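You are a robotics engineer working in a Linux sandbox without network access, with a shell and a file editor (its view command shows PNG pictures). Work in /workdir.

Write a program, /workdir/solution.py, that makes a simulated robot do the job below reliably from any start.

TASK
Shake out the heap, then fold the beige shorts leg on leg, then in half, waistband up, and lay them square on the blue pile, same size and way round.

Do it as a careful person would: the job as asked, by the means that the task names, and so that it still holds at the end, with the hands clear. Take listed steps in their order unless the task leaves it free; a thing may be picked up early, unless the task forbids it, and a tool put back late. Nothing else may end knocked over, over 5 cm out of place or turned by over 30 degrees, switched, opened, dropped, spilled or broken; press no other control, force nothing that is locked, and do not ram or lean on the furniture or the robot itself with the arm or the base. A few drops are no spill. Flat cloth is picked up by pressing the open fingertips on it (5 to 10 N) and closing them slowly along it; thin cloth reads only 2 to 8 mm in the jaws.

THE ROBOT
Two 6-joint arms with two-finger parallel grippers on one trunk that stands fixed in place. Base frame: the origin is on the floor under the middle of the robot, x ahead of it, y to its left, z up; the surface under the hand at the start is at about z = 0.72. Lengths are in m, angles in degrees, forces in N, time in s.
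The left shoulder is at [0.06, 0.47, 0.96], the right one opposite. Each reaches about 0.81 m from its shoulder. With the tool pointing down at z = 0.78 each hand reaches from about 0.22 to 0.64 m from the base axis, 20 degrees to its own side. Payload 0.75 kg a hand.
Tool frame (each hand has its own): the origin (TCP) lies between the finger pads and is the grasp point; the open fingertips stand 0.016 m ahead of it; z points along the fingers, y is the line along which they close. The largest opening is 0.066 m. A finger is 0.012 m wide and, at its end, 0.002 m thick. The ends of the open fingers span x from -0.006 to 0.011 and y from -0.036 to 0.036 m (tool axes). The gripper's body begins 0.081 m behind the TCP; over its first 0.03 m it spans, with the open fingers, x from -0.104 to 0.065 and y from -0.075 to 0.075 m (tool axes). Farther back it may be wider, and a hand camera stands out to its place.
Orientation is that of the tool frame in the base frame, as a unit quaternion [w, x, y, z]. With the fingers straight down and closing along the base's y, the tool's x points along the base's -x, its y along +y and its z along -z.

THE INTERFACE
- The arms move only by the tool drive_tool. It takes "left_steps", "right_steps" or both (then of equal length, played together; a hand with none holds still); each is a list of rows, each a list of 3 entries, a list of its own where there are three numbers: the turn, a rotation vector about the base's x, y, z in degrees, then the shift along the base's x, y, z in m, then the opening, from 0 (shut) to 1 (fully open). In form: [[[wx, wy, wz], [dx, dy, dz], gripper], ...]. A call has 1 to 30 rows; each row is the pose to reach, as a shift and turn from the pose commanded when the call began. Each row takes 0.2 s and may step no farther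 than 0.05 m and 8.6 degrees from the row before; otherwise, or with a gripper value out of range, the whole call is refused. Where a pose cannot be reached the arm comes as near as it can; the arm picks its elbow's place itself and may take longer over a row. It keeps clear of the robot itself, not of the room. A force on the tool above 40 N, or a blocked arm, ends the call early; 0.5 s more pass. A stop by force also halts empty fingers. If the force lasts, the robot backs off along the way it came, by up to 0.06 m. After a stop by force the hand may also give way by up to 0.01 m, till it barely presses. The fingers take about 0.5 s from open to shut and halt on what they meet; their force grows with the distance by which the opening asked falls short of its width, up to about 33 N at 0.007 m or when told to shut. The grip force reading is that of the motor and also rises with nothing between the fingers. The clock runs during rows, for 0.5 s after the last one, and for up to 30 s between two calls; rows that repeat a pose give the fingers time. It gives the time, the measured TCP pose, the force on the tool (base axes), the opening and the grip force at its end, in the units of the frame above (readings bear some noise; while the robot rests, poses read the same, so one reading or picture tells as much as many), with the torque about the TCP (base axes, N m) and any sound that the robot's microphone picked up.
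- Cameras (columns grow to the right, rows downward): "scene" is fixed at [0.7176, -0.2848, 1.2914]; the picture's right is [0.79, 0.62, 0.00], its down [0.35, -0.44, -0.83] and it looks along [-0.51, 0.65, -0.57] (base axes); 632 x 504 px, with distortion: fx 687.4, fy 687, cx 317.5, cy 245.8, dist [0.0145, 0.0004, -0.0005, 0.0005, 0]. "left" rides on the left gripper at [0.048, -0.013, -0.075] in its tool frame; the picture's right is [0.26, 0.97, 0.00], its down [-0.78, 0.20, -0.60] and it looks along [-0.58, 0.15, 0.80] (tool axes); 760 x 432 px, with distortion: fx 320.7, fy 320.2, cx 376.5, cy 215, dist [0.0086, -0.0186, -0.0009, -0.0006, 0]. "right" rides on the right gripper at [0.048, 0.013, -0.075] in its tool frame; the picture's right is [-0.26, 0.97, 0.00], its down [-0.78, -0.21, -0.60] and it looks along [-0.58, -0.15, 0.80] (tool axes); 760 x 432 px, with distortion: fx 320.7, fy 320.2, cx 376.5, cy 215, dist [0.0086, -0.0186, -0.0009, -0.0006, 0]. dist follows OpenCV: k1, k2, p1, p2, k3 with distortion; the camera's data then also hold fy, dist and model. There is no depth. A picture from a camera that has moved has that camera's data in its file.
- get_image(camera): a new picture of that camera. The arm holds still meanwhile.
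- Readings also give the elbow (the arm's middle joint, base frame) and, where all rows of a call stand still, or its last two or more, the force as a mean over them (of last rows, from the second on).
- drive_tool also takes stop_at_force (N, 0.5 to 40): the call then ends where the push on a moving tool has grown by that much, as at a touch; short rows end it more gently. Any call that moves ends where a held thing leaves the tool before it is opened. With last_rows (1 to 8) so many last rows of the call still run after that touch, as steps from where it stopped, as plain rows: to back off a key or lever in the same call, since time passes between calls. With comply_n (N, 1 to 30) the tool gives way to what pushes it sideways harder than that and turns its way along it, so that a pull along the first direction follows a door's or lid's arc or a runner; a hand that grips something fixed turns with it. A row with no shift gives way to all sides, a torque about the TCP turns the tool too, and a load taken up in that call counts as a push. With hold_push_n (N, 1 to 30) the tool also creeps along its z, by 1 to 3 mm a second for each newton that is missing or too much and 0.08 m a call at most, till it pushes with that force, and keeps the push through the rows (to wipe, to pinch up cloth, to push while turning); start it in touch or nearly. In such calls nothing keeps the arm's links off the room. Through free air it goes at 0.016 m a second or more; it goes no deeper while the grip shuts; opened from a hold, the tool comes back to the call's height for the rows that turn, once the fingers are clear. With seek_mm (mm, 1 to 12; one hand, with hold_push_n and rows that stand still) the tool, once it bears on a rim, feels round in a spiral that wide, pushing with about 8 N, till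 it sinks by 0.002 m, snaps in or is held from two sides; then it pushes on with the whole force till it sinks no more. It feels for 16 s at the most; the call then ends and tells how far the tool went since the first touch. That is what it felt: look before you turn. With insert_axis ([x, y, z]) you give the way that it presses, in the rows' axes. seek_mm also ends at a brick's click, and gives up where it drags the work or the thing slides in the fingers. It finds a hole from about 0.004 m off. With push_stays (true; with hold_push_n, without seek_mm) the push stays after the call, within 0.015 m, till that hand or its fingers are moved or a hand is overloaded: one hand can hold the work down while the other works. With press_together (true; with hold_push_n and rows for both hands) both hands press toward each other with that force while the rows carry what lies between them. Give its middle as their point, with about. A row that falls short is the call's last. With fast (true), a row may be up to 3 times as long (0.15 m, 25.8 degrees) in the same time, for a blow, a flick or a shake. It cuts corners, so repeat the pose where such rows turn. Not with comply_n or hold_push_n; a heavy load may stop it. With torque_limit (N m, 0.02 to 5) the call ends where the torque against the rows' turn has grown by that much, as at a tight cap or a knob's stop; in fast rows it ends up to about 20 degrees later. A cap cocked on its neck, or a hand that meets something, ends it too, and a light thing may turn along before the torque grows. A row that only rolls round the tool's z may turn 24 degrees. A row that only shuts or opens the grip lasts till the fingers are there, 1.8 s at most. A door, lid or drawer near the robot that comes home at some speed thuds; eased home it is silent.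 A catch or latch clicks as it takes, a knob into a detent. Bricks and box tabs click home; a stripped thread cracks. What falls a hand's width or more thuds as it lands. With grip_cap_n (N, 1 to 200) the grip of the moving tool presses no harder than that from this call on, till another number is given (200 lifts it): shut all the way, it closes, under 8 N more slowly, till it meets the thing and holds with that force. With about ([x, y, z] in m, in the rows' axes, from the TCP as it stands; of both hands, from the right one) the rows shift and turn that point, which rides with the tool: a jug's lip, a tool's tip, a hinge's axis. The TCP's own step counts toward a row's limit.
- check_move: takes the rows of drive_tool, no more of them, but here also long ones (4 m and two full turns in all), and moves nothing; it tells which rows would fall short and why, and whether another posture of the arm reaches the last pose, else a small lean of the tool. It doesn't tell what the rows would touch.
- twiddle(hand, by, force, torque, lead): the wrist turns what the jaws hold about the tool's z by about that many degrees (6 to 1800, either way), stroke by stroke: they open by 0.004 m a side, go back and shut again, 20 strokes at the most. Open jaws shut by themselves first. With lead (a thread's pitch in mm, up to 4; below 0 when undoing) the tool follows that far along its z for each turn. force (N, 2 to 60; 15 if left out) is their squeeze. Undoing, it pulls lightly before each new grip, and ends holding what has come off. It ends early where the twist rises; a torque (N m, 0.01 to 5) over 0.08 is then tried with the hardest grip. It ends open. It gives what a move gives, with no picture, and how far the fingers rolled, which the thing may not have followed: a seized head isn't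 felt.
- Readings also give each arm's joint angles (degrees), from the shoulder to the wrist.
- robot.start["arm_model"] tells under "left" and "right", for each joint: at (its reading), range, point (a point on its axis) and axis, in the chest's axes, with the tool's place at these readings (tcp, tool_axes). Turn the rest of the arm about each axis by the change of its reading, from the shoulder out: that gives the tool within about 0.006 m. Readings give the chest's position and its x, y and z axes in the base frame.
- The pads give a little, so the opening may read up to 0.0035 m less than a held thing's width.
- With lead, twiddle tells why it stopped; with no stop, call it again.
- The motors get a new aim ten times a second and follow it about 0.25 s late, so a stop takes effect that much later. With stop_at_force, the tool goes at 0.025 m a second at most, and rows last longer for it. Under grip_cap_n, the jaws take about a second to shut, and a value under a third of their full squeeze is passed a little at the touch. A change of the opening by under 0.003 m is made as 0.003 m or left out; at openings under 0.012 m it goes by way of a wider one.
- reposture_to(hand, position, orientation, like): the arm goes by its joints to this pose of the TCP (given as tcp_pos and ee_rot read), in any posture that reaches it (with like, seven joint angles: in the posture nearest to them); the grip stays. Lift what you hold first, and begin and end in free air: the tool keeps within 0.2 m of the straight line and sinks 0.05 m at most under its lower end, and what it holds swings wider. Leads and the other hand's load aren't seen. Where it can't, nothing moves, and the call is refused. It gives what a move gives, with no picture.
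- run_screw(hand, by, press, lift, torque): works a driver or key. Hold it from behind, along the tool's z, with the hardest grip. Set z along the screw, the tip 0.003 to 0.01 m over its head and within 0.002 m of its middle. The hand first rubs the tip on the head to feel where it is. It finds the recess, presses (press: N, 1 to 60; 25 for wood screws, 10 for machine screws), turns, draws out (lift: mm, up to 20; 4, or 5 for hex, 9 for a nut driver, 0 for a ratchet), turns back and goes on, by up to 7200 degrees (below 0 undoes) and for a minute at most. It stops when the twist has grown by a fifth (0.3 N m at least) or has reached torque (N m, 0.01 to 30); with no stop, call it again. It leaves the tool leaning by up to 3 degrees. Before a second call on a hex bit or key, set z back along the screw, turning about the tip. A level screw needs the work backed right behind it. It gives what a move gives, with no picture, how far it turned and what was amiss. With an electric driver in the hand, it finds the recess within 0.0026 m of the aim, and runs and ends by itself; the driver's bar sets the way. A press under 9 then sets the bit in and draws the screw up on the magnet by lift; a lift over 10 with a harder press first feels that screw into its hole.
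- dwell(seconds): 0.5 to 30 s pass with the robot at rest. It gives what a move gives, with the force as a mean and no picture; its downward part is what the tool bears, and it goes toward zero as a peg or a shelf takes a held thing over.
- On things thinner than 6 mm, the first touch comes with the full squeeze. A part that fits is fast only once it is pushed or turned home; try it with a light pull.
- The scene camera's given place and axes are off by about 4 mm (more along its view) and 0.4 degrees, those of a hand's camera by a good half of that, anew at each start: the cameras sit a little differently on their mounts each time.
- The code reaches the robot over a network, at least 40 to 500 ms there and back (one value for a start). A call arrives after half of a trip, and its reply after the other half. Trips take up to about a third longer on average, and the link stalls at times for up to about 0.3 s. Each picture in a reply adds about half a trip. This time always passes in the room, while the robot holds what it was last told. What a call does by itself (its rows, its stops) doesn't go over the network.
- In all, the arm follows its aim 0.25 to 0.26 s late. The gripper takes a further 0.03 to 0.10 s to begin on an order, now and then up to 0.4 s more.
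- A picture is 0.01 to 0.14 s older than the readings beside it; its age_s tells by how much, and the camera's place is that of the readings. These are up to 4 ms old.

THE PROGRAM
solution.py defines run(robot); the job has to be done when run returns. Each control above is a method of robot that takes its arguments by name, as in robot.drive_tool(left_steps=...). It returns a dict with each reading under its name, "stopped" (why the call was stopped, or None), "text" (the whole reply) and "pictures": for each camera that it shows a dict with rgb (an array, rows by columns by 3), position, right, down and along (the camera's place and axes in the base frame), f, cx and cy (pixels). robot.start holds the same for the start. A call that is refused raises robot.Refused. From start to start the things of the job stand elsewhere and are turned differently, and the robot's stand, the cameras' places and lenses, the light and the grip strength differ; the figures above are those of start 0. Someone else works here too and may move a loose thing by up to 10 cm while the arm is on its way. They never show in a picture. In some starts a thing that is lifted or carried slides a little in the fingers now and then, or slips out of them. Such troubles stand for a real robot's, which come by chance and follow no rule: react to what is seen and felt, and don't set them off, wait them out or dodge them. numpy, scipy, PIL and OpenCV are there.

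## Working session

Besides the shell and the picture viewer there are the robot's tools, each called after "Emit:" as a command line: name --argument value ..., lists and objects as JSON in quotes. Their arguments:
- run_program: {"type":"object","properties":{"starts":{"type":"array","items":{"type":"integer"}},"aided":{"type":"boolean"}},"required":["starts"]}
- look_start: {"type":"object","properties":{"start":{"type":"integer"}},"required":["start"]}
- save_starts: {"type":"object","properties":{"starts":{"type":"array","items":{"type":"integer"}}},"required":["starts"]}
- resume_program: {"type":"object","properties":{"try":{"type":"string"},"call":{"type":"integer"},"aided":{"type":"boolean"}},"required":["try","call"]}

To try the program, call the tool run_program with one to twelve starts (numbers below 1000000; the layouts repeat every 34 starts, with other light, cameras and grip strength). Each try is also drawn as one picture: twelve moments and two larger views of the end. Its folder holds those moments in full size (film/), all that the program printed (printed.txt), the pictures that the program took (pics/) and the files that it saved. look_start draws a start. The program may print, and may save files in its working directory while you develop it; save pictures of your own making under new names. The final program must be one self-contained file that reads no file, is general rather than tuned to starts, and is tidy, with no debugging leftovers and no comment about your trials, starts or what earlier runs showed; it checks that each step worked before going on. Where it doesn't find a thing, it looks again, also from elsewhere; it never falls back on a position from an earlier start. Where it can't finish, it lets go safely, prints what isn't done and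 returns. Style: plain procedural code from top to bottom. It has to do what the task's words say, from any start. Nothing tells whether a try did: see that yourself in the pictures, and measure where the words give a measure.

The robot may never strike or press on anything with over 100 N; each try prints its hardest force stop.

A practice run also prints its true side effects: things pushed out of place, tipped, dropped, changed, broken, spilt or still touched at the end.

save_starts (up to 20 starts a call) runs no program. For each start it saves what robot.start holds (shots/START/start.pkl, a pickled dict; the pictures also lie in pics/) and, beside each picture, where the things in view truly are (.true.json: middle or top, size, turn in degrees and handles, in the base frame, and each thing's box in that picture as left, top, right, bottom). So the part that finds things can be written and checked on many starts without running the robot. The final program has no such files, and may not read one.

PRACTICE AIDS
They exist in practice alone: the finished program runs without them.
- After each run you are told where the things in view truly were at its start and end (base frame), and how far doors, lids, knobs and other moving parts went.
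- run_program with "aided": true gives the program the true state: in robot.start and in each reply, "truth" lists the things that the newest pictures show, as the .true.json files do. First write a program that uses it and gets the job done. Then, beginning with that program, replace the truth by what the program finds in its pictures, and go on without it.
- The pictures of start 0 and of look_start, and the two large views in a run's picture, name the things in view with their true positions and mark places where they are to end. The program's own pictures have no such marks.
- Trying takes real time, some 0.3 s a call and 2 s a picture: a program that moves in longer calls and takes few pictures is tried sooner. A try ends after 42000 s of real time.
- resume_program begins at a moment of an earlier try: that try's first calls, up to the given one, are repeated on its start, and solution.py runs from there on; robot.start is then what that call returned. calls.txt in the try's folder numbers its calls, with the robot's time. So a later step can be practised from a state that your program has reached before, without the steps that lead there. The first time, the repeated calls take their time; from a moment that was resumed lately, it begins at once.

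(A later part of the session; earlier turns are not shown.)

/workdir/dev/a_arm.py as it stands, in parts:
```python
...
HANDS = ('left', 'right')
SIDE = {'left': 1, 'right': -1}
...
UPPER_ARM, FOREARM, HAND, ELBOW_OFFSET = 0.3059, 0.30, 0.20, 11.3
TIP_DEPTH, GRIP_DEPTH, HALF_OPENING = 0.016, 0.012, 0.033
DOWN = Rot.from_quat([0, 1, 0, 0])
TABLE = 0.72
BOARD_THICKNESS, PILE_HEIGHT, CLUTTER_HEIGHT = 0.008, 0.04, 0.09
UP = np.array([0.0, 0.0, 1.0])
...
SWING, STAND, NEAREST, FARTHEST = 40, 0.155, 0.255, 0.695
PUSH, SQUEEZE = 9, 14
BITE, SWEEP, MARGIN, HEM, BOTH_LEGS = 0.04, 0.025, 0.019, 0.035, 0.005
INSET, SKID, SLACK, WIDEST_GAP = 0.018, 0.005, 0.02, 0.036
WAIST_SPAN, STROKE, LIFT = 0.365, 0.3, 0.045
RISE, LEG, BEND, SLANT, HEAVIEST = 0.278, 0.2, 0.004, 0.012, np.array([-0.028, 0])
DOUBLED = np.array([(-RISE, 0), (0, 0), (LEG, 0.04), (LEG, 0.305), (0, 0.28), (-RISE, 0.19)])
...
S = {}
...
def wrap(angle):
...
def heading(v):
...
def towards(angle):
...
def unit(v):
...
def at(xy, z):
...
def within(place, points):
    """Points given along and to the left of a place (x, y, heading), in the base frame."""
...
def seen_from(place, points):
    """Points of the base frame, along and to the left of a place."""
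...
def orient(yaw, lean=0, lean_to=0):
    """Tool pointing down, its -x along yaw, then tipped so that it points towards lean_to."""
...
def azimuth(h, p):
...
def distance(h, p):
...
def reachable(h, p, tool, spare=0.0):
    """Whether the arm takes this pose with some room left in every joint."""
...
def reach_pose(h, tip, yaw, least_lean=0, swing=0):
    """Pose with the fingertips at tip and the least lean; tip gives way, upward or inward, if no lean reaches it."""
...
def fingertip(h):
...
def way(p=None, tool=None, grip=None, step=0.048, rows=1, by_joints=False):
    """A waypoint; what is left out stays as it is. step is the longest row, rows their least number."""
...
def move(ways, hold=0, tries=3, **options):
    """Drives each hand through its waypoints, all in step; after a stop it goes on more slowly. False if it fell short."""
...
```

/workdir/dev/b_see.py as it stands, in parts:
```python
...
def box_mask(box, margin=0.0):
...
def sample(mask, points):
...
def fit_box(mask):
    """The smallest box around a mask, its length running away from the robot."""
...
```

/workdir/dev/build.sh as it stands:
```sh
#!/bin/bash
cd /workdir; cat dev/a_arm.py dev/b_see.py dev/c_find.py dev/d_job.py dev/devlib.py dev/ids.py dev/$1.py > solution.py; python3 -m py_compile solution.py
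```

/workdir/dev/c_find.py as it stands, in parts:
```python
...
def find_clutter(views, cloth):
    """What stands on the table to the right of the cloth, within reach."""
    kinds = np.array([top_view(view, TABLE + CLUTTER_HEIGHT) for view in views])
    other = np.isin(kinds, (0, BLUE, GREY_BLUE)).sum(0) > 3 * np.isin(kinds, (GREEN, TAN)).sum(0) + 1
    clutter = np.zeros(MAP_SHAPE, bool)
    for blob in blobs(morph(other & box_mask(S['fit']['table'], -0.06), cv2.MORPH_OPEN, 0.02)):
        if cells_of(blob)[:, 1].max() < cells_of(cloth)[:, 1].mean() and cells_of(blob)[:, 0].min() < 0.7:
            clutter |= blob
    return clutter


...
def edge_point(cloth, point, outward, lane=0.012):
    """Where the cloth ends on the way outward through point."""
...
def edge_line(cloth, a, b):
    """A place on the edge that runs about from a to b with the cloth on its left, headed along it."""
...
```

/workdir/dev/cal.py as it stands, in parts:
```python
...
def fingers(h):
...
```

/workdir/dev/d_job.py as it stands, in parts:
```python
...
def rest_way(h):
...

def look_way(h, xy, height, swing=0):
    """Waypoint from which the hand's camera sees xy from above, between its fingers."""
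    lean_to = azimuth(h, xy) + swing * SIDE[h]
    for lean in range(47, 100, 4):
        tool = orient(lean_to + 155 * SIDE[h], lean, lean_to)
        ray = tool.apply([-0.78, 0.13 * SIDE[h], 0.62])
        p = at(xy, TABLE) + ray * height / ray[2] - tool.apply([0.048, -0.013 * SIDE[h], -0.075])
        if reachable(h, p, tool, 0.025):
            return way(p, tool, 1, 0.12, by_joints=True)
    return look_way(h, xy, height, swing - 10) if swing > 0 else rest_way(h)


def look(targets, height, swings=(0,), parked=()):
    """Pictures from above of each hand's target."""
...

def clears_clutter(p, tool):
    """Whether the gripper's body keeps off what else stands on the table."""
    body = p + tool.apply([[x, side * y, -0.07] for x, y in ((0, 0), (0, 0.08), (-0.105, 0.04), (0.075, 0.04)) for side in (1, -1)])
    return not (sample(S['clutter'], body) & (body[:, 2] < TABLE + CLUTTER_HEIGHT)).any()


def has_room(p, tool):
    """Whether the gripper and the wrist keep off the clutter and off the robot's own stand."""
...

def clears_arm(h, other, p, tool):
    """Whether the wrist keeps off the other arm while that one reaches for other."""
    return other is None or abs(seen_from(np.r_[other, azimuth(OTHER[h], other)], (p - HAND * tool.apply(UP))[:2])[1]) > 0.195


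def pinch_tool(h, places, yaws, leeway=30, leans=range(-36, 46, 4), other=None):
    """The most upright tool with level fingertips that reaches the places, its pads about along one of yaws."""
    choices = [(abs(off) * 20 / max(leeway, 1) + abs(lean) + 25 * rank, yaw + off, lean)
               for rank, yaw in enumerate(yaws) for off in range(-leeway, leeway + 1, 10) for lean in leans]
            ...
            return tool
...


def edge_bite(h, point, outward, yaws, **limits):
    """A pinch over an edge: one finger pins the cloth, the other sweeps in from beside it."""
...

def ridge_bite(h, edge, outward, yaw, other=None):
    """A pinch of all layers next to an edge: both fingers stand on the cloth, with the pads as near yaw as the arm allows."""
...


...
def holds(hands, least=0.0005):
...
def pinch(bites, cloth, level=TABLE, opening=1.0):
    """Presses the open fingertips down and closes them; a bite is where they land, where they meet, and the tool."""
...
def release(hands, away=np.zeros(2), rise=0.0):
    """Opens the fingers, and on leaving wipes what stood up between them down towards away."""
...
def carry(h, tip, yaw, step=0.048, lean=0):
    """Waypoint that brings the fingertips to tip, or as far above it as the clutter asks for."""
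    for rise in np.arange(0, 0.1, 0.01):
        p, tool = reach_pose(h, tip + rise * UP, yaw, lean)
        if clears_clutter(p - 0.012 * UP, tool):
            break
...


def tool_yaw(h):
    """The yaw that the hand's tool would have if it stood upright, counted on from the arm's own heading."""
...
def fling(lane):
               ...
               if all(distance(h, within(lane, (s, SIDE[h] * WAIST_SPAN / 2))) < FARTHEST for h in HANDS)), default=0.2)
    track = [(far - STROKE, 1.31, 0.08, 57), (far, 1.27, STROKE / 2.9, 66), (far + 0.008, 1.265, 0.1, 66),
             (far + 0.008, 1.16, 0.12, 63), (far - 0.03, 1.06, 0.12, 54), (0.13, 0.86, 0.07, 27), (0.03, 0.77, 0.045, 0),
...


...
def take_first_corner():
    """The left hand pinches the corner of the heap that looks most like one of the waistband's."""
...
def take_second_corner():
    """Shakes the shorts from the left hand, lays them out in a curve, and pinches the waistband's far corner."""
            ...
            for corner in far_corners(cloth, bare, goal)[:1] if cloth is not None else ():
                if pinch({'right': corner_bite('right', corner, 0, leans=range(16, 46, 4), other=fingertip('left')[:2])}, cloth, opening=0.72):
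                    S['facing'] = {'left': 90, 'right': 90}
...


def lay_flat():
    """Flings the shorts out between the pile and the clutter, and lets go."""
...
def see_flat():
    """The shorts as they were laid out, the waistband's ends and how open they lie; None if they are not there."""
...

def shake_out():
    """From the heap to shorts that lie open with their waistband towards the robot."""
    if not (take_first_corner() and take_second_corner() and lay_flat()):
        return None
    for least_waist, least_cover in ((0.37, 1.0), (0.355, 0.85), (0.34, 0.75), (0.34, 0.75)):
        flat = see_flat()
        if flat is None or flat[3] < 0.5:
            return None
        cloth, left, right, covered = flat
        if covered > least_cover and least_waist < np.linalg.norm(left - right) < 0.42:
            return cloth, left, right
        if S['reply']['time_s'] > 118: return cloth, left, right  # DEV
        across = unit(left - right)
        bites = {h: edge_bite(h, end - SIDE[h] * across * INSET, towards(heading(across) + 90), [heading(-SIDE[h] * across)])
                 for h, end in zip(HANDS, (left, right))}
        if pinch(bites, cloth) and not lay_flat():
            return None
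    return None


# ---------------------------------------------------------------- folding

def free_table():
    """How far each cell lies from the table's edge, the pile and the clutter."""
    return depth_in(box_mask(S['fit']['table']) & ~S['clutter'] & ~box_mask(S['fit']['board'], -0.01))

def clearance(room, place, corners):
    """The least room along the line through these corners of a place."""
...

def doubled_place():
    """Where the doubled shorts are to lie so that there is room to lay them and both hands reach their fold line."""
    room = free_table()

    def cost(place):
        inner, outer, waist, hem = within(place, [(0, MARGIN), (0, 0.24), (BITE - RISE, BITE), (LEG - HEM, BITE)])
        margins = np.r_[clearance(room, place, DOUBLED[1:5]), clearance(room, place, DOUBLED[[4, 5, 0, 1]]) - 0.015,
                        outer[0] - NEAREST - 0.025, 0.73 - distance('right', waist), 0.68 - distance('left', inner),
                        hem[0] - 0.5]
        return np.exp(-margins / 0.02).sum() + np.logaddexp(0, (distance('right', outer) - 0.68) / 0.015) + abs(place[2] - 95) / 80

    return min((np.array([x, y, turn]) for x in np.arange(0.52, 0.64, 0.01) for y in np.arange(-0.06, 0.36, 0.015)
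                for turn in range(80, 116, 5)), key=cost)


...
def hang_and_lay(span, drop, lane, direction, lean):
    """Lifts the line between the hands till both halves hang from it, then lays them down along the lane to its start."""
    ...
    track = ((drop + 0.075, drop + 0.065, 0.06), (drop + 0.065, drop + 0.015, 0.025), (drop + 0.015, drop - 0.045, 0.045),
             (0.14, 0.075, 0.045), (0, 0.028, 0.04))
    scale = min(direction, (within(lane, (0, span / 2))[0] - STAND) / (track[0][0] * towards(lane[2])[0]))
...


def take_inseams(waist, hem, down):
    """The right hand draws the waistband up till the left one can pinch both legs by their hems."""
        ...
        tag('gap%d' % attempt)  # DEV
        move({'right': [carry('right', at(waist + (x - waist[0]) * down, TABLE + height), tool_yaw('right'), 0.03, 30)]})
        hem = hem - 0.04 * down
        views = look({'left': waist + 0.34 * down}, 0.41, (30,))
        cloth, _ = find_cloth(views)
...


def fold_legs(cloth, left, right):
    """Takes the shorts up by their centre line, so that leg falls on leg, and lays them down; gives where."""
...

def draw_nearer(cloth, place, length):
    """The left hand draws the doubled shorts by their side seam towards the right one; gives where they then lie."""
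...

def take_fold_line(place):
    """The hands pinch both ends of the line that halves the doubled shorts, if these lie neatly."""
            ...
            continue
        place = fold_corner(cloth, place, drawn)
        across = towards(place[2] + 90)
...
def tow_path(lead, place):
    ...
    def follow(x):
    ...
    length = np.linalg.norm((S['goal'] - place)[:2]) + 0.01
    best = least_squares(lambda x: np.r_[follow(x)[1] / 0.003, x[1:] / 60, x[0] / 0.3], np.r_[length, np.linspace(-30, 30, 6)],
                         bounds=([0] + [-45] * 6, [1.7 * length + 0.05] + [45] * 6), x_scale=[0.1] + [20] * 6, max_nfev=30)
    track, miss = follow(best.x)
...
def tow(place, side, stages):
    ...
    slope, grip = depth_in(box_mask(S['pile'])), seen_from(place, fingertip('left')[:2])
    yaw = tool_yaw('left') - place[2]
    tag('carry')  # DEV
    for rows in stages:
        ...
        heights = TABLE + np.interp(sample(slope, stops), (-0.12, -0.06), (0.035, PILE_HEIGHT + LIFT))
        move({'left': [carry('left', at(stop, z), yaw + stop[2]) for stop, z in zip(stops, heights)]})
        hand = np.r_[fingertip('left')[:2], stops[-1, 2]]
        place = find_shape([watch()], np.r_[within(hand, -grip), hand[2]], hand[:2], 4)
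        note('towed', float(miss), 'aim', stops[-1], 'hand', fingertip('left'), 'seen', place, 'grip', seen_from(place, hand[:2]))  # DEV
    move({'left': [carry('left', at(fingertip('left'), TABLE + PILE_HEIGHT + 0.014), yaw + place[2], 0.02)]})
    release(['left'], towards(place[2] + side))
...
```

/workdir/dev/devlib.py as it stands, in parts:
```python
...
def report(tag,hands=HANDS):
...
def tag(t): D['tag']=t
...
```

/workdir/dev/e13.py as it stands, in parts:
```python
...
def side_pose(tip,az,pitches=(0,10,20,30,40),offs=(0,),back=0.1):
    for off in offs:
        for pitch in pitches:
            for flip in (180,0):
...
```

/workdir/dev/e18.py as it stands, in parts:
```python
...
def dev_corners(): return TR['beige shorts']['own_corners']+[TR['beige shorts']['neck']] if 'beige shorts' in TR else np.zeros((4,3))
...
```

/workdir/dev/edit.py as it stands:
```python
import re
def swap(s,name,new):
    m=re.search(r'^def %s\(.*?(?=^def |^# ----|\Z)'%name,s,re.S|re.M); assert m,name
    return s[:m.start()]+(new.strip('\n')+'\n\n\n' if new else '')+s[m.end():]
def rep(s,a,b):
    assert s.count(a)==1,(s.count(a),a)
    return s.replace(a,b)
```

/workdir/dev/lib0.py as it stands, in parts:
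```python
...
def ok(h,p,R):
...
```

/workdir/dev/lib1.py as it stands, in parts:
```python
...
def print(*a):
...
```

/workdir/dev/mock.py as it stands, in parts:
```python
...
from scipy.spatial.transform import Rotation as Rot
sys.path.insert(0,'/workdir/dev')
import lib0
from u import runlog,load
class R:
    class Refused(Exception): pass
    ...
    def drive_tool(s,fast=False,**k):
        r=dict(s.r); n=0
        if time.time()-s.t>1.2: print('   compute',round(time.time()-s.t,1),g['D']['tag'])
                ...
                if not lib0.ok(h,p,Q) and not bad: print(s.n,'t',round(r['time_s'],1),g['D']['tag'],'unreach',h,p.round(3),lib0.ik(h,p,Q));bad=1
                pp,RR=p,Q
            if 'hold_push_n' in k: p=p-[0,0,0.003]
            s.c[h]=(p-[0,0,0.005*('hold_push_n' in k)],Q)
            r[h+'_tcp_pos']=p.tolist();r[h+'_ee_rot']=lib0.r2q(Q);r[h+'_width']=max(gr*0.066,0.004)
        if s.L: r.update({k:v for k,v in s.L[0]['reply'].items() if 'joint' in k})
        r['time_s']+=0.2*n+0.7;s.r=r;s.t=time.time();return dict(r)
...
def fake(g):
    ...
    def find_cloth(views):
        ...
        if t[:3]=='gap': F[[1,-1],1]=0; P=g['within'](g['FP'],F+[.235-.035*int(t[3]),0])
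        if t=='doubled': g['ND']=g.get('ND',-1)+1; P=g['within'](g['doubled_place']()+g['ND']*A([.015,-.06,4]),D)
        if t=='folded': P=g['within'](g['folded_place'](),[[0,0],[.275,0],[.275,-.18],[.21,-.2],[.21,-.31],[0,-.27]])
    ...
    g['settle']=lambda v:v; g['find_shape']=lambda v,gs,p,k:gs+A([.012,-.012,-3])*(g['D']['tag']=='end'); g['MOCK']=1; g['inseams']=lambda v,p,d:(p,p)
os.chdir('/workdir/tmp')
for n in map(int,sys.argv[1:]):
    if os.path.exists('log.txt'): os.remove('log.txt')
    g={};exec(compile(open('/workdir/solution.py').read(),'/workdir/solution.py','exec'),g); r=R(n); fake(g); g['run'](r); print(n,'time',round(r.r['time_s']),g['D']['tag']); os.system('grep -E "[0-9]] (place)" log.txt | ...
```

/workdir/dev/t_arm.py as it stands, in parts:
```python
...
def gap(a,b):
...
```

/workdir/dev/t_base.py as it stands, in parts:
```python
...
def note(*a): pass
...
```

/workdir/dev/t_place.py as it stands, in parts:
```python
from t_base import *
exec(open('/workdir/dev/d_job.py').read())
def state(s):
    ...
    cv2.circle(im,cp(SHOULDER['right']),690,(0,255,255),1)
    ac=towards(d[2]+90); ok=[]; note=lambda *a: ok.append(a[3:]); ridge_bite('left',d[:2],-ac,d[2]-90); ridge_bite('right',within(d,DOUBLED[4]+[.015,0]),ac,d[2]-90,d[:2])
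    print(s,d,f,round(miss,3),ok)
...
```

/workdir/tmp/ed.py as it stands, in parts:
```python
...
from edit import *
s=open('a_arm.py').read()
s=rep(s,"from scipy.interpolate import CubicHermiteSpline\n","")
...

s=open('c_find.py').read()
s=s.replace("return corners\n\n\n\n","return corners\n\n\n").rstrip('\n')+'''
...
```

```bash
cd /workdir/dev; cat > /tmp/ed6.py <<'EOF'
import sys; sys.path.insert(0,'/workdir/dev')
from edit import *
s=open('d_job.py').read()
s=swap(s,'look_way','''
def look_way(h, xy, height, swing=0):
    """Waypoint from which the hand's camera sees xy from above, between its fingers."""
    for lean_to in azimuth(h, xy) + SIDE[h] * np.arange(swing, -41, -10):
        for lean in range(47, 100, 4):
            tool = orient(lean_to + 155 * SIDE[h], lean, lean_to)
            ray = tool.apply([-0.78, 0.13 * SIDE[h], 0.62])
            p = at(xy, TABLE) + ray * height / ray[2] - tool.apply([0.048, -0.013 * SIDE[h], -0.075])
            if reachable(h, p, tool, 0.025):
                return way(p, tool, 1, 0.12, by_joints=True)
    note('NO LOOK', h, xy)  # DEV
    return rest_way(h)
''')
s=swap(s,'clears_clutter','''
def clears_clutter(p, tool):
    """Whether the gripper keeps off what else stands on the table."""
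    body = p + tool.apply(GRIPPER)
    return not (sample(S['clutter'], body) & (body[:, 2] < TABLE + CLUTTER_HEIGHT + 0.005)).any()
''')
s=swap(s,'clears_arm','''
def clears_left_arm(left, p, tool):
    """Whether the right gripper keeps to the right of the left arm in its pose left."""
    wrist = (left[0] - 0.27 * left[1].apply(UP))[:2]
    body = p + tool.apply([[0, 0, -HAND], [-0.085, 0, -0.11]])
    return seen_from(np.r_[wrist, azimuth('left', wrist)], body[:, :2])[:, 1].max() < -0.1
''')
s=swap(s,'pinch_tool','''
def pinch_tool(h, places, yaws, leeway=30, best_lean=0, left=None):
    """The tool with level fingertips and about the best lean that reaches the places, its pads about along one of yaws."""
    choices = [(abs(off) * 20 / max(leeway, 1) + abs(lean - best_lean) + 25 * rank, yaw + off, lean)
               for rank, yaw in enumerate(yaws) for off in range(-leeway, leeway + 1, 10) for lean in range(-36, 46, 4)]
    for _, yaw, lean in sorted(choices):
        tool = orient(yaw, lean, yaw if abs(wrap(yaw - azimuth(h, places[0]))) < 90 else yaw + 180)
        if all(has_room(p, tool) and reachable(h, p - 0.01 * UP, tool, 0.012) and (not left or clears_left_arm(left, p, tool))
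               for p in (touch_point(xy, tool, TABLE) for xy in places)):
            return tool
    return None
''')
s=swap(s,'ridge_bite','''
def ridge_bite(h, edge, outward, yaw, inset=0, left=None):
    """A pinch of all layers next to an edge: both fingers stand on the cloth, with the pads as near yaw as the arm allows."""
    for off in range(0, 91, 10):
        place = edge - outward * max(inset, MARGIN + HALF_OPENING * towards(off)[1])
        tool = pinch_tool(h, [place], [yaw - SIDE[h] * off], 0, left=left)
        if tool is not None:
            break
    note('ridge', h, place, off, None if tool is None else round(np.degrees(np.arccos(-0.999999 * tool.apply(UP)[2]))))  # DEV
    return [place, place - 0.002 * outward, tool]
''')
s=rep(s,"leans=range(16, 46, 4), other=fingertip('left')[:2]","best_lean=28")
s=rep(s,"""    for rise in np.arange(0, 0.1, 0.01):
        p, tool = reach_pose(h, tip + rise * UP, yaw, lean)
        if clears_clutter(p - 0.012 * UP, tool):""","""    for rise in np.arange(0, 0.13, 0.01):
        p, tool = reach_pose(h, np.r_[max(tip[0], STAND), tip[1], tip[2] + rise], yaw, lean)
        if all(clears_clutter(p + at(0.02 * towards(angle), -0.012), tool) for angle in range(0, 360, 90)):""")
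s=rep(s,"""    track = [(far - STROKE, 1.31, 0.08, 57), (far, 1.27, STROKE / 2.9, 66),""","""    stroke = np.interp(far, (0.25, 0.33), (0.35, 0.3))
    track = [(far - stroke, 1.31, 0.08, 57), (far, 1.27, stroke / 2.9, 66),""")
s=swap(s,'centre_line','') if 'def centre_line' in s else s
s=swap(s,'shake_out','''
def shake_out():
    """From the heap to shorts that lie open with their waistband towards the robot; gives them and their centre line."""
    if not (take_first_corner() and take_second_corner() and lay_flat()):
        return None
    for attempt, (least_waist, least_cover) in enumerate(((0.37, 1.0), (0.345, 0.85), (0.34, 0.75), (0.34, 0.75))):
        flat = see_flat()
        if flat is None or flat[3] < 0.5:
            return None
        cloth, left, right, covered = flat
        across, down = unit(left - right), towards(heading(left - right) - 90)
        waist = edge_point(cloth, (left + right) / 2, -down)
        hem = edge_point(cloth, waist + (RISE + LEG) * down, down, 0.07)
        note('centre', waist, hem, float((hem - waist) @ down))  # DEV
        stretched = (hem - waist) @ down > 0.42
        if stretched and covered > least_cover and least_waist < np.linalg.norm(left - right) < 0.42:
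            return cloth, waist, hem, down
        if S['reply']['time_s'] > 118: return cloth, waist, hem, down  # DEV
        if attempt == 3 or attempt and not stretched:
            return None
        bites = {h: edge_bite(h, end - SIDE[h] * across * INSET, -down, [heading(-SIDE[h] * across)])
                 for h, end in zip(HANDS, (left, right))}
        if pinch(bites, cloth) and not lay_flat():
            return None
''')
s=swap(s,'doubled_place','''
def doubled_place():
    """Where the doubled shorts are to lie so that there is room to lay them and both hands reach their fold line."""
    room = free_table()

    def cost(place):
        inner, outer, waist, hem = within(place, [(0, MARGIN), (SLANT, 0.23), (HEM - RISE, HEM), (LEG - HEM, HEM)])
        margins = np.r_[clearance(room, place, DOUBLED[1:5]), outer[0] - NEAREST - 0.035, 0.69 - distance('right', outer),
                        0.745 - distance('right', waist), 0.68 - distance('left', inner), hem[0] - 0.5, waist[0] - 0.46]
        return np.exp(-margins / 0.02).sum() + np.exp(-clearance(room, place, DOUBLED[[4, 5, 0, 1]]) / 0.04) + abs(place[2] - 95) / 80

    return min((np.array([x, y, turn]) for x in np.arange(0.52, 0.64, 0.01) for y in np.arange(-0.06, 0.36, 0.015)
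                for turn in range(80, 116, 5)), key=cost)
''')
s=rep(s,"""             (0.14, 0.075, 0.045), (0, 0.028, 0.04))""","""             (0.18, 0.116, 0.05), (0.14, 0.075, 0.06), (0.07, 0.05, 0.04), (0, 0.028, 0.04))""")
s=rep(s,"look({'left': waist + 0.34 * down}, 0.41, (30,))","look({'left': waist + 0.34 * down}, 0.41, (10,))")
s=rep(s,"tool_yaw('right'), 0.03, 30)","tool_yaw('right'), 0.03, 36)")
s=swap(s,'fold_legs','''
def fold_legs(cloth, waist, hem, down):
    """Takes the shorts up by their centre line, so that leg falls on leg, and lays them down; gives where."""
    bite = ridge_bite('right', waist + 0.004 * towards(heading(down) + 90), -down, heading(down), 0.025)
    if not (pinch({'right': bite}, cloth) and take_inseams(waist, hem, down)):
        return None
    span, place = (hem - bite[1]) @ down - HEM, doubled_place()
    lane = np.r_[within(place, (LEG - HEM - span / 2 - 0.027, 0.03)), place[2] - 90]
    if not hang_and_lay(span + SLACK, DOUBLED[:, 1].max(), lane, 1, 0):
        return None
    report('laid'); note('place', place)  # DEV
    S['hints'], S['middle'] = [within(place, DOUBLED[5])], within(place, (-0.06, 0.14))
    release(HANDS, towards(place[2] - 90), 0.004)
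    return place
''')
s=swap(s,'draw_nearer','')
s=swap(s,'take_fold_line','''
def fold_bites(ends, place, depth):
    """The bites at both ends of the fold line, depth farther in than usual."""
    across = towards(place[2] + 90)
    inner = ridge_bite('left', ends[0], -across, place[2] - 90, MARGIN + depth / 2)
    left = None if inner[2] is None else (touch_point(inner[0], inner[2], TABLE), inner[2])
    return {'left': inner, 'right': ridge_bite('right', ends[1], across, place[2] - 90, 0.034 + depth, left)}


def take_fold_line(planned):
    """The hands pinch all layers at both ends of the line that halves the doubled shorts, if these lie neatly."""
    for attempt in range(3):
        tag('doubled')  # DEV
        cloth, _ = find_cloth(look(dict(zip(HANDS, within(planned, [(0.09, 0.19), (-0.26, 0.15)]))), 0.55 + 0.02 * attempt))
        if cloth is None:
            continue
        place = fold_corner(cloth & ~S['clutter'], planned)
        ends = [edge_point(cloth, within(place, end), towards(place[2] + side))
                for end, side in (((-SLANT / 2, 0), -90), (DOUBLED[4] + (SLANT, 0), 90))]
        note('doubled', place, seen_from(place, ends), 'true', seen_from(place, np.array(dev_corners())[:, :2]))  # DEV
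        if not 0.25 < np.linalg.norm(ends[0] - ends[1]) < 0.32:
            return False
        if not pinch(fold_bites(ends, place, 0), cloth):
            continue
        for depth in (0.014, 0.028, 0.028):
            thin = {h: bite for h, bite in fold_bites(ends, place, depth).items() if not holds([h], BOTH_LEGS)}
            if not thin:
                break
            release(thin)
            pinch(thin, None)
        return holds(HANDS, BOTH_LEGS)
    return False
''')
s=rep(s,"""    best = least_squares(lambda x: np.r_[follow(x)[1] / 0.003, x[1:] / 60, x[0] / 0.3], np.r_[length, np.linspace(-30, 30, 6)],
                         bounds=([0] + [-45] * 6, [1.7 * length + 0.05] + [45] * 6), x_scale=[0.1] + [20] * 6, max_nfev=30)""",
"""    best = least_squares(lambda x: np.r_[follow(x)[1] / 0.003, x / [0.3, 60, 60, 60, 50, 35, 25]], np.r_[length, np.zeros(6)],
                         bounds=([0] + [-60] * 6, [1.7 * length + 0.05] + [60] * 6), x_scale=[0.1] + [20] * 6, max_nfev=30)""")
s=rep(s,"""        move({'left': [carry('left', at(stop, z), yaw + stop[2]) for stop, z in zip(stops, heights)]})
        hand = np.r_[fingertip('left')[:2], stops[-1, 2]]
""","""        move({'left': [carry('left', at(stop[:2] + lag, z), yaw + stop[2]) for stop, z in zip(stops, heights)]})
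        hand = np.r_[fingertip('left')[:2], stops[-1, 2]]
        lag = np.clip(lag + (stops[-1] - hand)[:2], -0.012, 0.012)
""")
s=rep(s,"    yaw = tool_yaw('left') - place[2]\n","    yaw, lag = tool_yaw('left') - place[2], np.zeros(2)\n")
s=rep(s,"at(fingertip('left'), TABLE + PILE_HEIGHT + 0.014)","at(fingertip('left')[:2] + lag, TABLE + PILE_HEIGHT + 0.014)")
open('d_job.py','w').write(s)

s=open('c_find.py').read()
s=swap(s,'fold_corner','''
def fold_corner(cloth, planned):
    """Where the second fold is to meet the first one, headed down the legs of the doubled shorts."""
    place = planned
    for _ in range(2):
        fold = edge_line(cloth, *within(place, [(-0.2, 0), (0.06, 0)]))
        waist, hem = (edge_line(cloth, *within(place, end)) for end in ([(-RISE, 0.18), (-RISE, 0.04)], [(LEG, 0.07), (LEG, 0.25)]))
        along = seen_from(fold, [waist[:2], hem[:2], planned[:2]])[:, 0] + [S['pile'][2] + BEND, BEND - LEG, 0]
        place = np.r_[within(fold, (np.clip(along[0], np.median(along) - 0.008, np.median(along) + 0.008), 0)), fold[2]]
    note('along', along - along[2])  # DEV
    return place
''')
s=rep(s,"            clutter |= blob\n","            clutter |= box_mask(fit_box(blob), 0.008)\n")
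open('c_find.py','w').write(s)
s=open('a_arm.py').read()
s=rep(s,"WAIST_SPAN, STROKE, LIFT = 0.365, 0.3, 0.045","WAIST_SPAN, LIFT = 0.365, 0.045")
s=rep(s,"0.019, 0.035, 0.005","0.019, 0.035, 0.0046")
s=rep(s,"0.004, 0.012, np.array","0.004, 0.016, np.array")
s=rep(s,"DOWN = Rot","GRIPPER = [(x, side * y, z) for side in (1, -1) for x, y, z in\n           ((0, 0.01, 0.015), (0, 0.04, -0.03), (0, 0.08, -0.07), (-0.105, 0.04, -0.07), (0.075, 0.04, -0.07))]\nDOWN = Rot")
open('a_arm.py','w').write(s)
s=open('mock.py').read()
s=rep(s,"g['ND']=g.get('ND',-1)+1; P=g['within'](g['doubled_place']()+g['ND']*A([.015,-.06,4]),D)","P=g['within'](g['doubled_place'](),D)")
s=rep(s,"max(gr*0.066,0.004)","max(gr*0.066,0.005)")
s=rep(s,"        if s.L: r.update(","""        gg=min([gap(*[T[h][i] if h in T else s.c[h] for h in('left','right')]) for i in range(n)])
        if gg[0]<.115: print(s.n,'t',round(r['time_s'],1),g['D']['tag'],'gap',gg)
        if s.L: r.update(""")
s=rep(s,"r=dict(s.r); n=0","r=dict(s.r); n=0; T={}")
s=rep(s,"                pp,RR=p,Q\n","                pp,RR=p,Q; T.setdefault(h,[]).append((p,Q))\n                if 'clutter' in g['S'] and not bad and not g['clears_clutter'](*g['with_errors'](h,p,Q,1)): print(s.n,'t',round(r['time_s'],1),g['D']['tag'],'clutter',h,p.round(3));bad=1\n")
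s=rep(s,"from u import runlog,load","from u import runlog,load\nfrom t_arm import gap")
s=rep(s,'"[0-9]] (place)"','"[0-9]] (place|NO LOOK|no tool)"')
s=rep(s,"os.chdir('/workdir/tmp')","os.makedirs('/workdir/tmp/m'+sys.argv[1],exist_ok=True); os.chdir('/workdir/tmp/m'+sys.argv[1])")
open('mock.py','w').write(s)
s=open('t_place.py').read()
s=rep(s,"ridge_bite('left',d[:2],-ac,d[2]-90); ridge_bite('right',within(d,DOUBLED[4]+[.015,0]),ac,d[2]-90,d[:2])","[fold_bites([d[:2],within(d,DOUBLED[4]+[.016,0])],d,k) for k in(0,.028)]")
open('t_place.py','w').write(s)
EOF
python3 /tmp/ed6.py; rm -f ../tmp/st_*.pkl; python3 t_place.py
```

```text
0 [  0.6    0.18 105.  ] [  0.49   0.37 -40.  ] 0.0 [(0, 8), (20, 32), (0, 4), (20, 44)]
1 [ 0.58  0.15 95.  ] [  0.45   0.34 -30.  ] 0.0 [(0, 8), (30, 36), (0, 4), (30, 44)]
6 [  0.62   0.08 105.  ] [  0.51   0.44 -45.  ] 0.0 [(30, 28), (0, 32), (30, 28), (0, 44)]
8 [ 0.59  0.14 95.  ] [  0.45   0.32 -25.  ] 0.0 [(0, 12), (20, 36), (0, 8), (30, 44)]
12 [ 0.55  0.01 80.  ] [  0.4    0.24 -15.  ] 0.0 [(0, 28), (90, None), (0, 24), (90, None)]
14 [  0.59   0.15 100.  ] [  0.46   0.34 -30.  ] 0.0 [(0, 12), (20, 32), (0, 8), (20, 40)]
10 [ 0.57  0.1  95.  ] [  0.43   0.28 -20.  ] 0.0 [(0, 16), (30, 36), (0, 12), (30, 44)]
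21 [  0.57   0.2  100.  ] [  0.46   0.41 -35.  ] 0.0 [(0, 0), (40, 40), (0, 0), (50, 44)]
3 [  0.59   0.06 100.  ] [  0.45   0.25 -15.  ] 0.0 [(10, 32), (90, None), (10, 28), (90, None)]
5 [ 0.57  0.   90.  ] [  0.39   0.19 -15.  ] 0.0 [(10, 40), (90, None), (10, 36), (90, None)]
17 [ 0.57  0.01 95.  ] [  0.39   0.19 -10.  ] 0.0 [(10, 36), (90, None), (10, 36), (90, None)]
27 [ 0.59  0.12 95.  ] [  0.43   0.32 -25.  ] 0.0 [(0, 16), (30, 40), (0, 12), (30, 44)]
```

View /workdir/tmp/a.png

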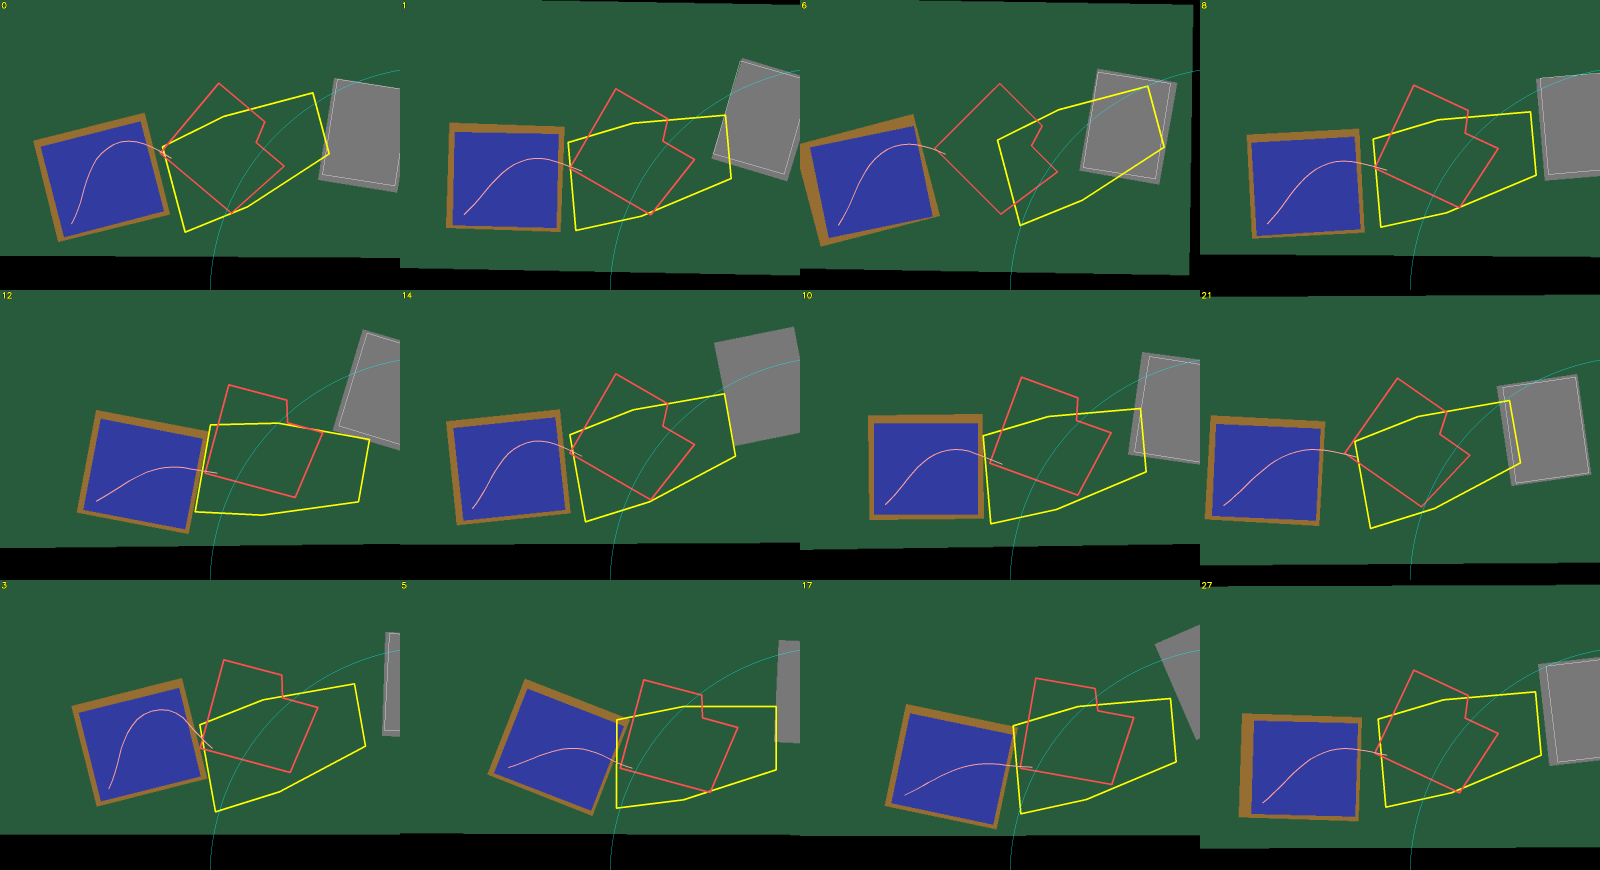

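```bash
cd /workdir/dev; cat > t_pair.py <<'EOF'
from t_arm import *
from t_place import state
state(5)
def poses(xy,t):
    p=touch_point(np.array(xy),t,TABLE); back=-t.apply(UP) if t.apply([1,0,0])[2]<0 else UP; return [(p+.09*back+.08*UP,t),(p+.09*back,t),(p,t)]
for A,B,yaw in(((.55,0),(.325,.016),0),((.55,0),(.35,.016),0),((.53,.013),(.31,.07),-10),((.57,.057),(.345,.033),10)):
  print(A,B)
  for lo in(0,20,40,60):
    tl=pinch_tool('left',[np.array(A)],[yaw-lo],0)
    if tl is None: continue
    o=[]
    for ro in(-60,-40,-20,0,20,40,60):
        best=(0,)
        for lean in range(0,46,8):
            t=orient(yaw+ro,lean,yaw+ro if abs(wrap(yaw+ro-azimuth('right',B)))<90 else yaw+ro+180); p=touch_point(np.array(B),t,TABLE)
            if has_room(p,t) and reachable('right',p-.01*UP,t,.012): best=max(best,(min(gap(a,b)[0] for a in poses(A,tl) for b in poses(B,t)),lean))
        o.append('%d:%s'%(ro,best))
    print('  left off',lo,round(np.degrees(np.arccos(-tl.apply(UP)[2]))),' '.join(o))
EOF
python3 t_pair.py
```

```text
(0.55, 0) (0.325, 0.016)
  left off 20 36 -60:(0.048, 16) -40:(0.04, 32) -20:(0.076, 24) 0:(0.07, 24) 20:(0.068, 24) 40:(0.089, 32) 60:(0.075, 24)
  left off 40 32 -60:(0.075, 0) -40:(0.086, 0) -20:(0.093, 24) 0:(0.09, 24) 20:(0.09, 24) 40:(0.111, 32) 60:(0.102, 24)
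  left off 60 32 -60:(0.093, 0) -40:(0.101, 0) -20:(0.121, 24) 0:(0.116, 24) 20:(0.114, 24) 40:(0.134, 32) 60:(0.121, 24)
(0.55, 0) (0.35, 0.016)
  left off 20 36 -60:(0.036, 16) -40:(0.026, 32) -20:(0.069, 32) 0:(0.068, 32) 20:(0.067, 32) 40:(0.067, 32) 60:(0.051, 24)
  left off 40 32 -60:(0.052, 0) -40:(0.066, 0) -20:(0.086, 32) 0:(0.085, 32) 20:(0.085, 32) 40:(0.086, 32) 60:(0.078, 24)
  left off 60 32 -60:(0.071, 16) -40:(0.077, 0) -20:(0.113, 32) 0:(0.112, 32) 20:(0.111, 32) 40:(0.111, 32) 60:(0.097, 24)
(0.53, 0.013) (0.31, 0.07)
  left off 0 28 -60:(0.031, 16) -40:(0.034, 24) -20:(0,) 0:(0,) 20:(0.06, 24) 40:(0.059, 24) 60:(0.107, 40)
  left off 20 24 -60:(0.065, 32) -40:(0.053, 16) -20:(0,) 0:(0,) 20:(0.094, 24) 40:(0.098, 24) 60:(0.131, 40)
  left off 40 24 -60:(0.085, 8) -40:(0.083, 16) -20:(0,) 0:(0,) 20:(0.113, 24) 40:(0.119, 24) 60:(0.144, 40)
  left off 60 24 -60:(0.095, 8) -40:(0.09, 16) -20:(0,) 0:(0,) 20:(0.123, 24) 40:(0.127, 24) 60:(0.159, 40)
(0.57, 0.057) (0.345, 0.033)
  left off 20 28 -60:(0.053, 24) -40:(0.055, 0) -20:(0.105, 32) 0:(0.105, 32) 20:(0.104, 32) 40:(0.105, 32) 60:(0.106, 32)
  left off 40 24 -60:(0.094, 0) -40:(0.091, 0) -20:(0.13, 32) 0:(0.13, 32) 20:(0.13, 32) 40:(0.131, 32) 60:(0.133, 32)
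  left off 60 24 -60:(0.1, 0) -40:(0.112, 0) -20:(0.143, 32) 0:(0.143, 32) 20:(0.143, 32) 40:(0.143, 32) 60:(0.144, 32)
```

```bash
cd /workdir/dev; cat > /tmp/ed7.py <<'EOF'
import sys; sys.path.insert(0,'/workdir/dev')
from edit import *
s=open('d_job.py').read()
s=rep(s,"def ridge_bite(h, edge, outward, yaw, inset=0, left=None):","def ridge_bite(h, edge, outward, yaw, inset, offs=range(0, 91, 10), left=None):")
s=rep(s,"    for off in range(0, 91, 10):\n","    for off in offs:\n")
s=swap(s,'fold_bites','''
def fold_bites(ends, place, depth):
    """The bites at both ends of the fold line, depth farther in than usual; the left hand turns to make room."""
    across = towards(place[2] + 90)
    for off in range(0, 81, 16):
        inner = ridge_bite('left', ends[0], -across, place[2] - 90, MARGIN + depth / 2, [off])
        left = None if inner[2] is None else (touch_point(inner[0], inner[2], TABLE), inner[2])
        outer = ridge_bite('right', ends[1], across, place[2] - 90, 0.034 + depth, left=left)
        if left and outer[2] is not None:
            break
    dev_bites(inner, outer)  # DEV
    return {'left': inner, 'right': outer}
''')
s=re.sub(r"    note\('ridge'.*\n","",s)
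s=rep(s,".max() < -0.1\n",".max() < -0.095\n")
s=rep(s,"hem[0] - 0.5, waist[0] - 0.46]","hem[0] - 0.5, waist[0] - 0.46,\n                        place[1] - S['room'][0] - 0.19]")
open('d_job.py','w').write(s)
s=open('t_place.py').read()
s=rep(s,"note=lambda *a: ok.append(a[3:]);","dev_bites=lambda *a: ok.append([None if b[2] is None else (round(heading(b[2].apply([-1,0,0]))),round(np.degrees(np.arccos(-.99999*b[2].apply(UP)[2])))) for b in a]);")
open('t_place.py','w').write(s)
EOF
python3 /tmp/ed7.py; python3 t_place.py
cat > e19.py <<'EOF'
STARTS=[0,1,6,8,12,14,10,21,3,5,17,27]
def variant(v): return {}
def dev_corners(): return TR['beige shorts']['own_corners']+[TR['beige shorts']['neck']] if 'beige shorts' in TR else np.zeros((4,3))
def dev_hang(): pass
def dev_bites(*a): note('bites',[(b[0].round(3).tolist(),None if b[2] is None else (round(heading(b[2].apply([-1,0,0]))),round(np.degrees(np.arccos(-.99999*b[2].apply(UP)[2]))))) for b in a])
EOF
cd /workdir; dev/build.sh e19; (timeout 560 python3 dev/mock.py 0 1 21 5 12 8 > tmp/m1.txt 2>&1 &  timeout 560 python3 dev/mock.py 6 17 3 10 14 27 > tmp/m2.txt 2>&1; wait); cat tmp/m1.txt tmp/m2.txt | grep -v -E "compute.*heap|Not done|place" | cut -c1-160
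```

```text
0 [  0.6    0.18 105.  ] [  0.49   0.37 -40.  ] 0.0 [[(15, 8), (35, 32)], [(15, 4), (35, 44)]]
1 [ 0.58  0.15 95.  ] [  0.45   0.34 -30.  ] 0.0 [[(5, 8), (35, 36)], [(5, 4), (35, 44)]]
6 [  0.55   0.21 100.  ] [  0.51   0.44 -45.  ] 0.0 [[(10, 0), (60, 40)], [(-70, 0), None]]
8 [ 0.59  0.14 95.  ] [  0.45   0.32 -25.  ] 0.0 [[(5, 12), (25, 36)], [(5, 8), (35, 40)]]
12 [ 0.55  0.03 80.  ] [  0.4    0.24 -15.  ] 0.0 [[(-26, 16), (50, 40)], [(-26, 16), (40, 44)]]
14 [  0.59   0.15 100.  ] [  0.46   0.34 -30.  ] 0.0 [[(10, 12), (30, 32)], [(10, 8), (30, 40)]]
10 [ 0.57  0.1  95.  ] [  0.43   0.28 -20.  ] 0.0 [[(5, 16), (35, 36)], [(5, 12), (35, 40)]]
21 [  0.57   0.2  100.  ] [  0.46   0.41 -35.  ] 0.0 [[(10, 0), (50, 40)], [(10, 0), (60, 44)]]
3 [  0.59   0.06 100.  ] [  0.45   0.25 -15.  ] 0.0 [[(-6, 28), (40, 40)], [(-6, 24), (30, 44)]]
5 [ 0.57  0.   90.  ] [  0.39   0.19 -15.  ] 0.0 [[(-32, 28), (0, 28)], [(-32, 28), (30, 40)]]
17 [ 0.57  0.01 95.  ] [  0.39   0.19 -10.  ] 0.0 [[(-27, 24), (5, 28)], [(-27, 24), (15, 36)]]
27 [ 0.59  0.12 95.  ] [  0.43   0.32 -25.  ] 0.0 [[(5, 16), (25, 36)], [(5, 12), (25, 44)]]
[4|111.8] no tool {'left': array([0.68, 0.08])}
[4|111.6] no tool {'left': array([0.68, 0.09])}
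[5|112.0] no tool {'left': array([0.68, 0.11])}
0 t 145.5 doubled gap (0.061, 'motor', 'y-')
0 time 221 end
1 t 143.7 doubled gap (0.074, 'motor', 'y-')
1 time 218 end
21 t 145.3 doubled gap (0.109, 'motor', 'y-')
21 time 219 end
5 t 148.4 doubled gap (0.108, 'cam', 'fing')
5 t 159.5 hover gap (0.084, 'wr', 'motor')
5 time 221 end
12 t 114.8 gap1 gap (0.114, 'motor', 'motor')
12 t 147.4 doubled gap (0.048, 'motor', 'y-')
12 t 158.7 hover gap (0.085, 'f4', 'motor')
12 time 220 end
8 t 147.8 doubled gap (0.059, 'motor', 'y-')
8 time 221 end
[4|111.0] no tool {'left': array([0.68, 0.07])}
[4|113.9] no tool {'left': array([0.64, 0.07])}
[5|112.0] no tool {'left': array([0.68, 0.03])}
[5|114.9] no tool {'left': array([0.64, 0.03])}
[5|117.6] no tool {'left': array([0.61, 0.03])}
[4|110.4] no tool {'left': array([0.68, 0.11])}
[4|110.6] no tool {'left': array([0.67, 0.11])}
6 t 143.5 doubled gap (0.1, 'motor', 'y-')
6 time 218 end
17 t 150.3 doubled gap (0.024, 'motor', 'motor')
17 t 161.6 hover gap (0.084, 'y-', 'motor')
17 time 224 end
3 t 153.6 doubled gap (0.069, 'motor', 'y-')
3 t 164.9 hover gap (0.108, 'f4', 'motor')
3 time 228 end
10 t 113.6 gap1 gap (0.112, 'motor', 'motor')
10 t 146.4 doubled gap (0.056, 'motor', 'y-')
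10 time 221 end
14 t 143.9 doubled gap (0.045, 'motor', 'y-')
14 time 219 end
27 t 146.6 doubled gap (0.046, 'motor', 'y-')
27 time 221 end
```

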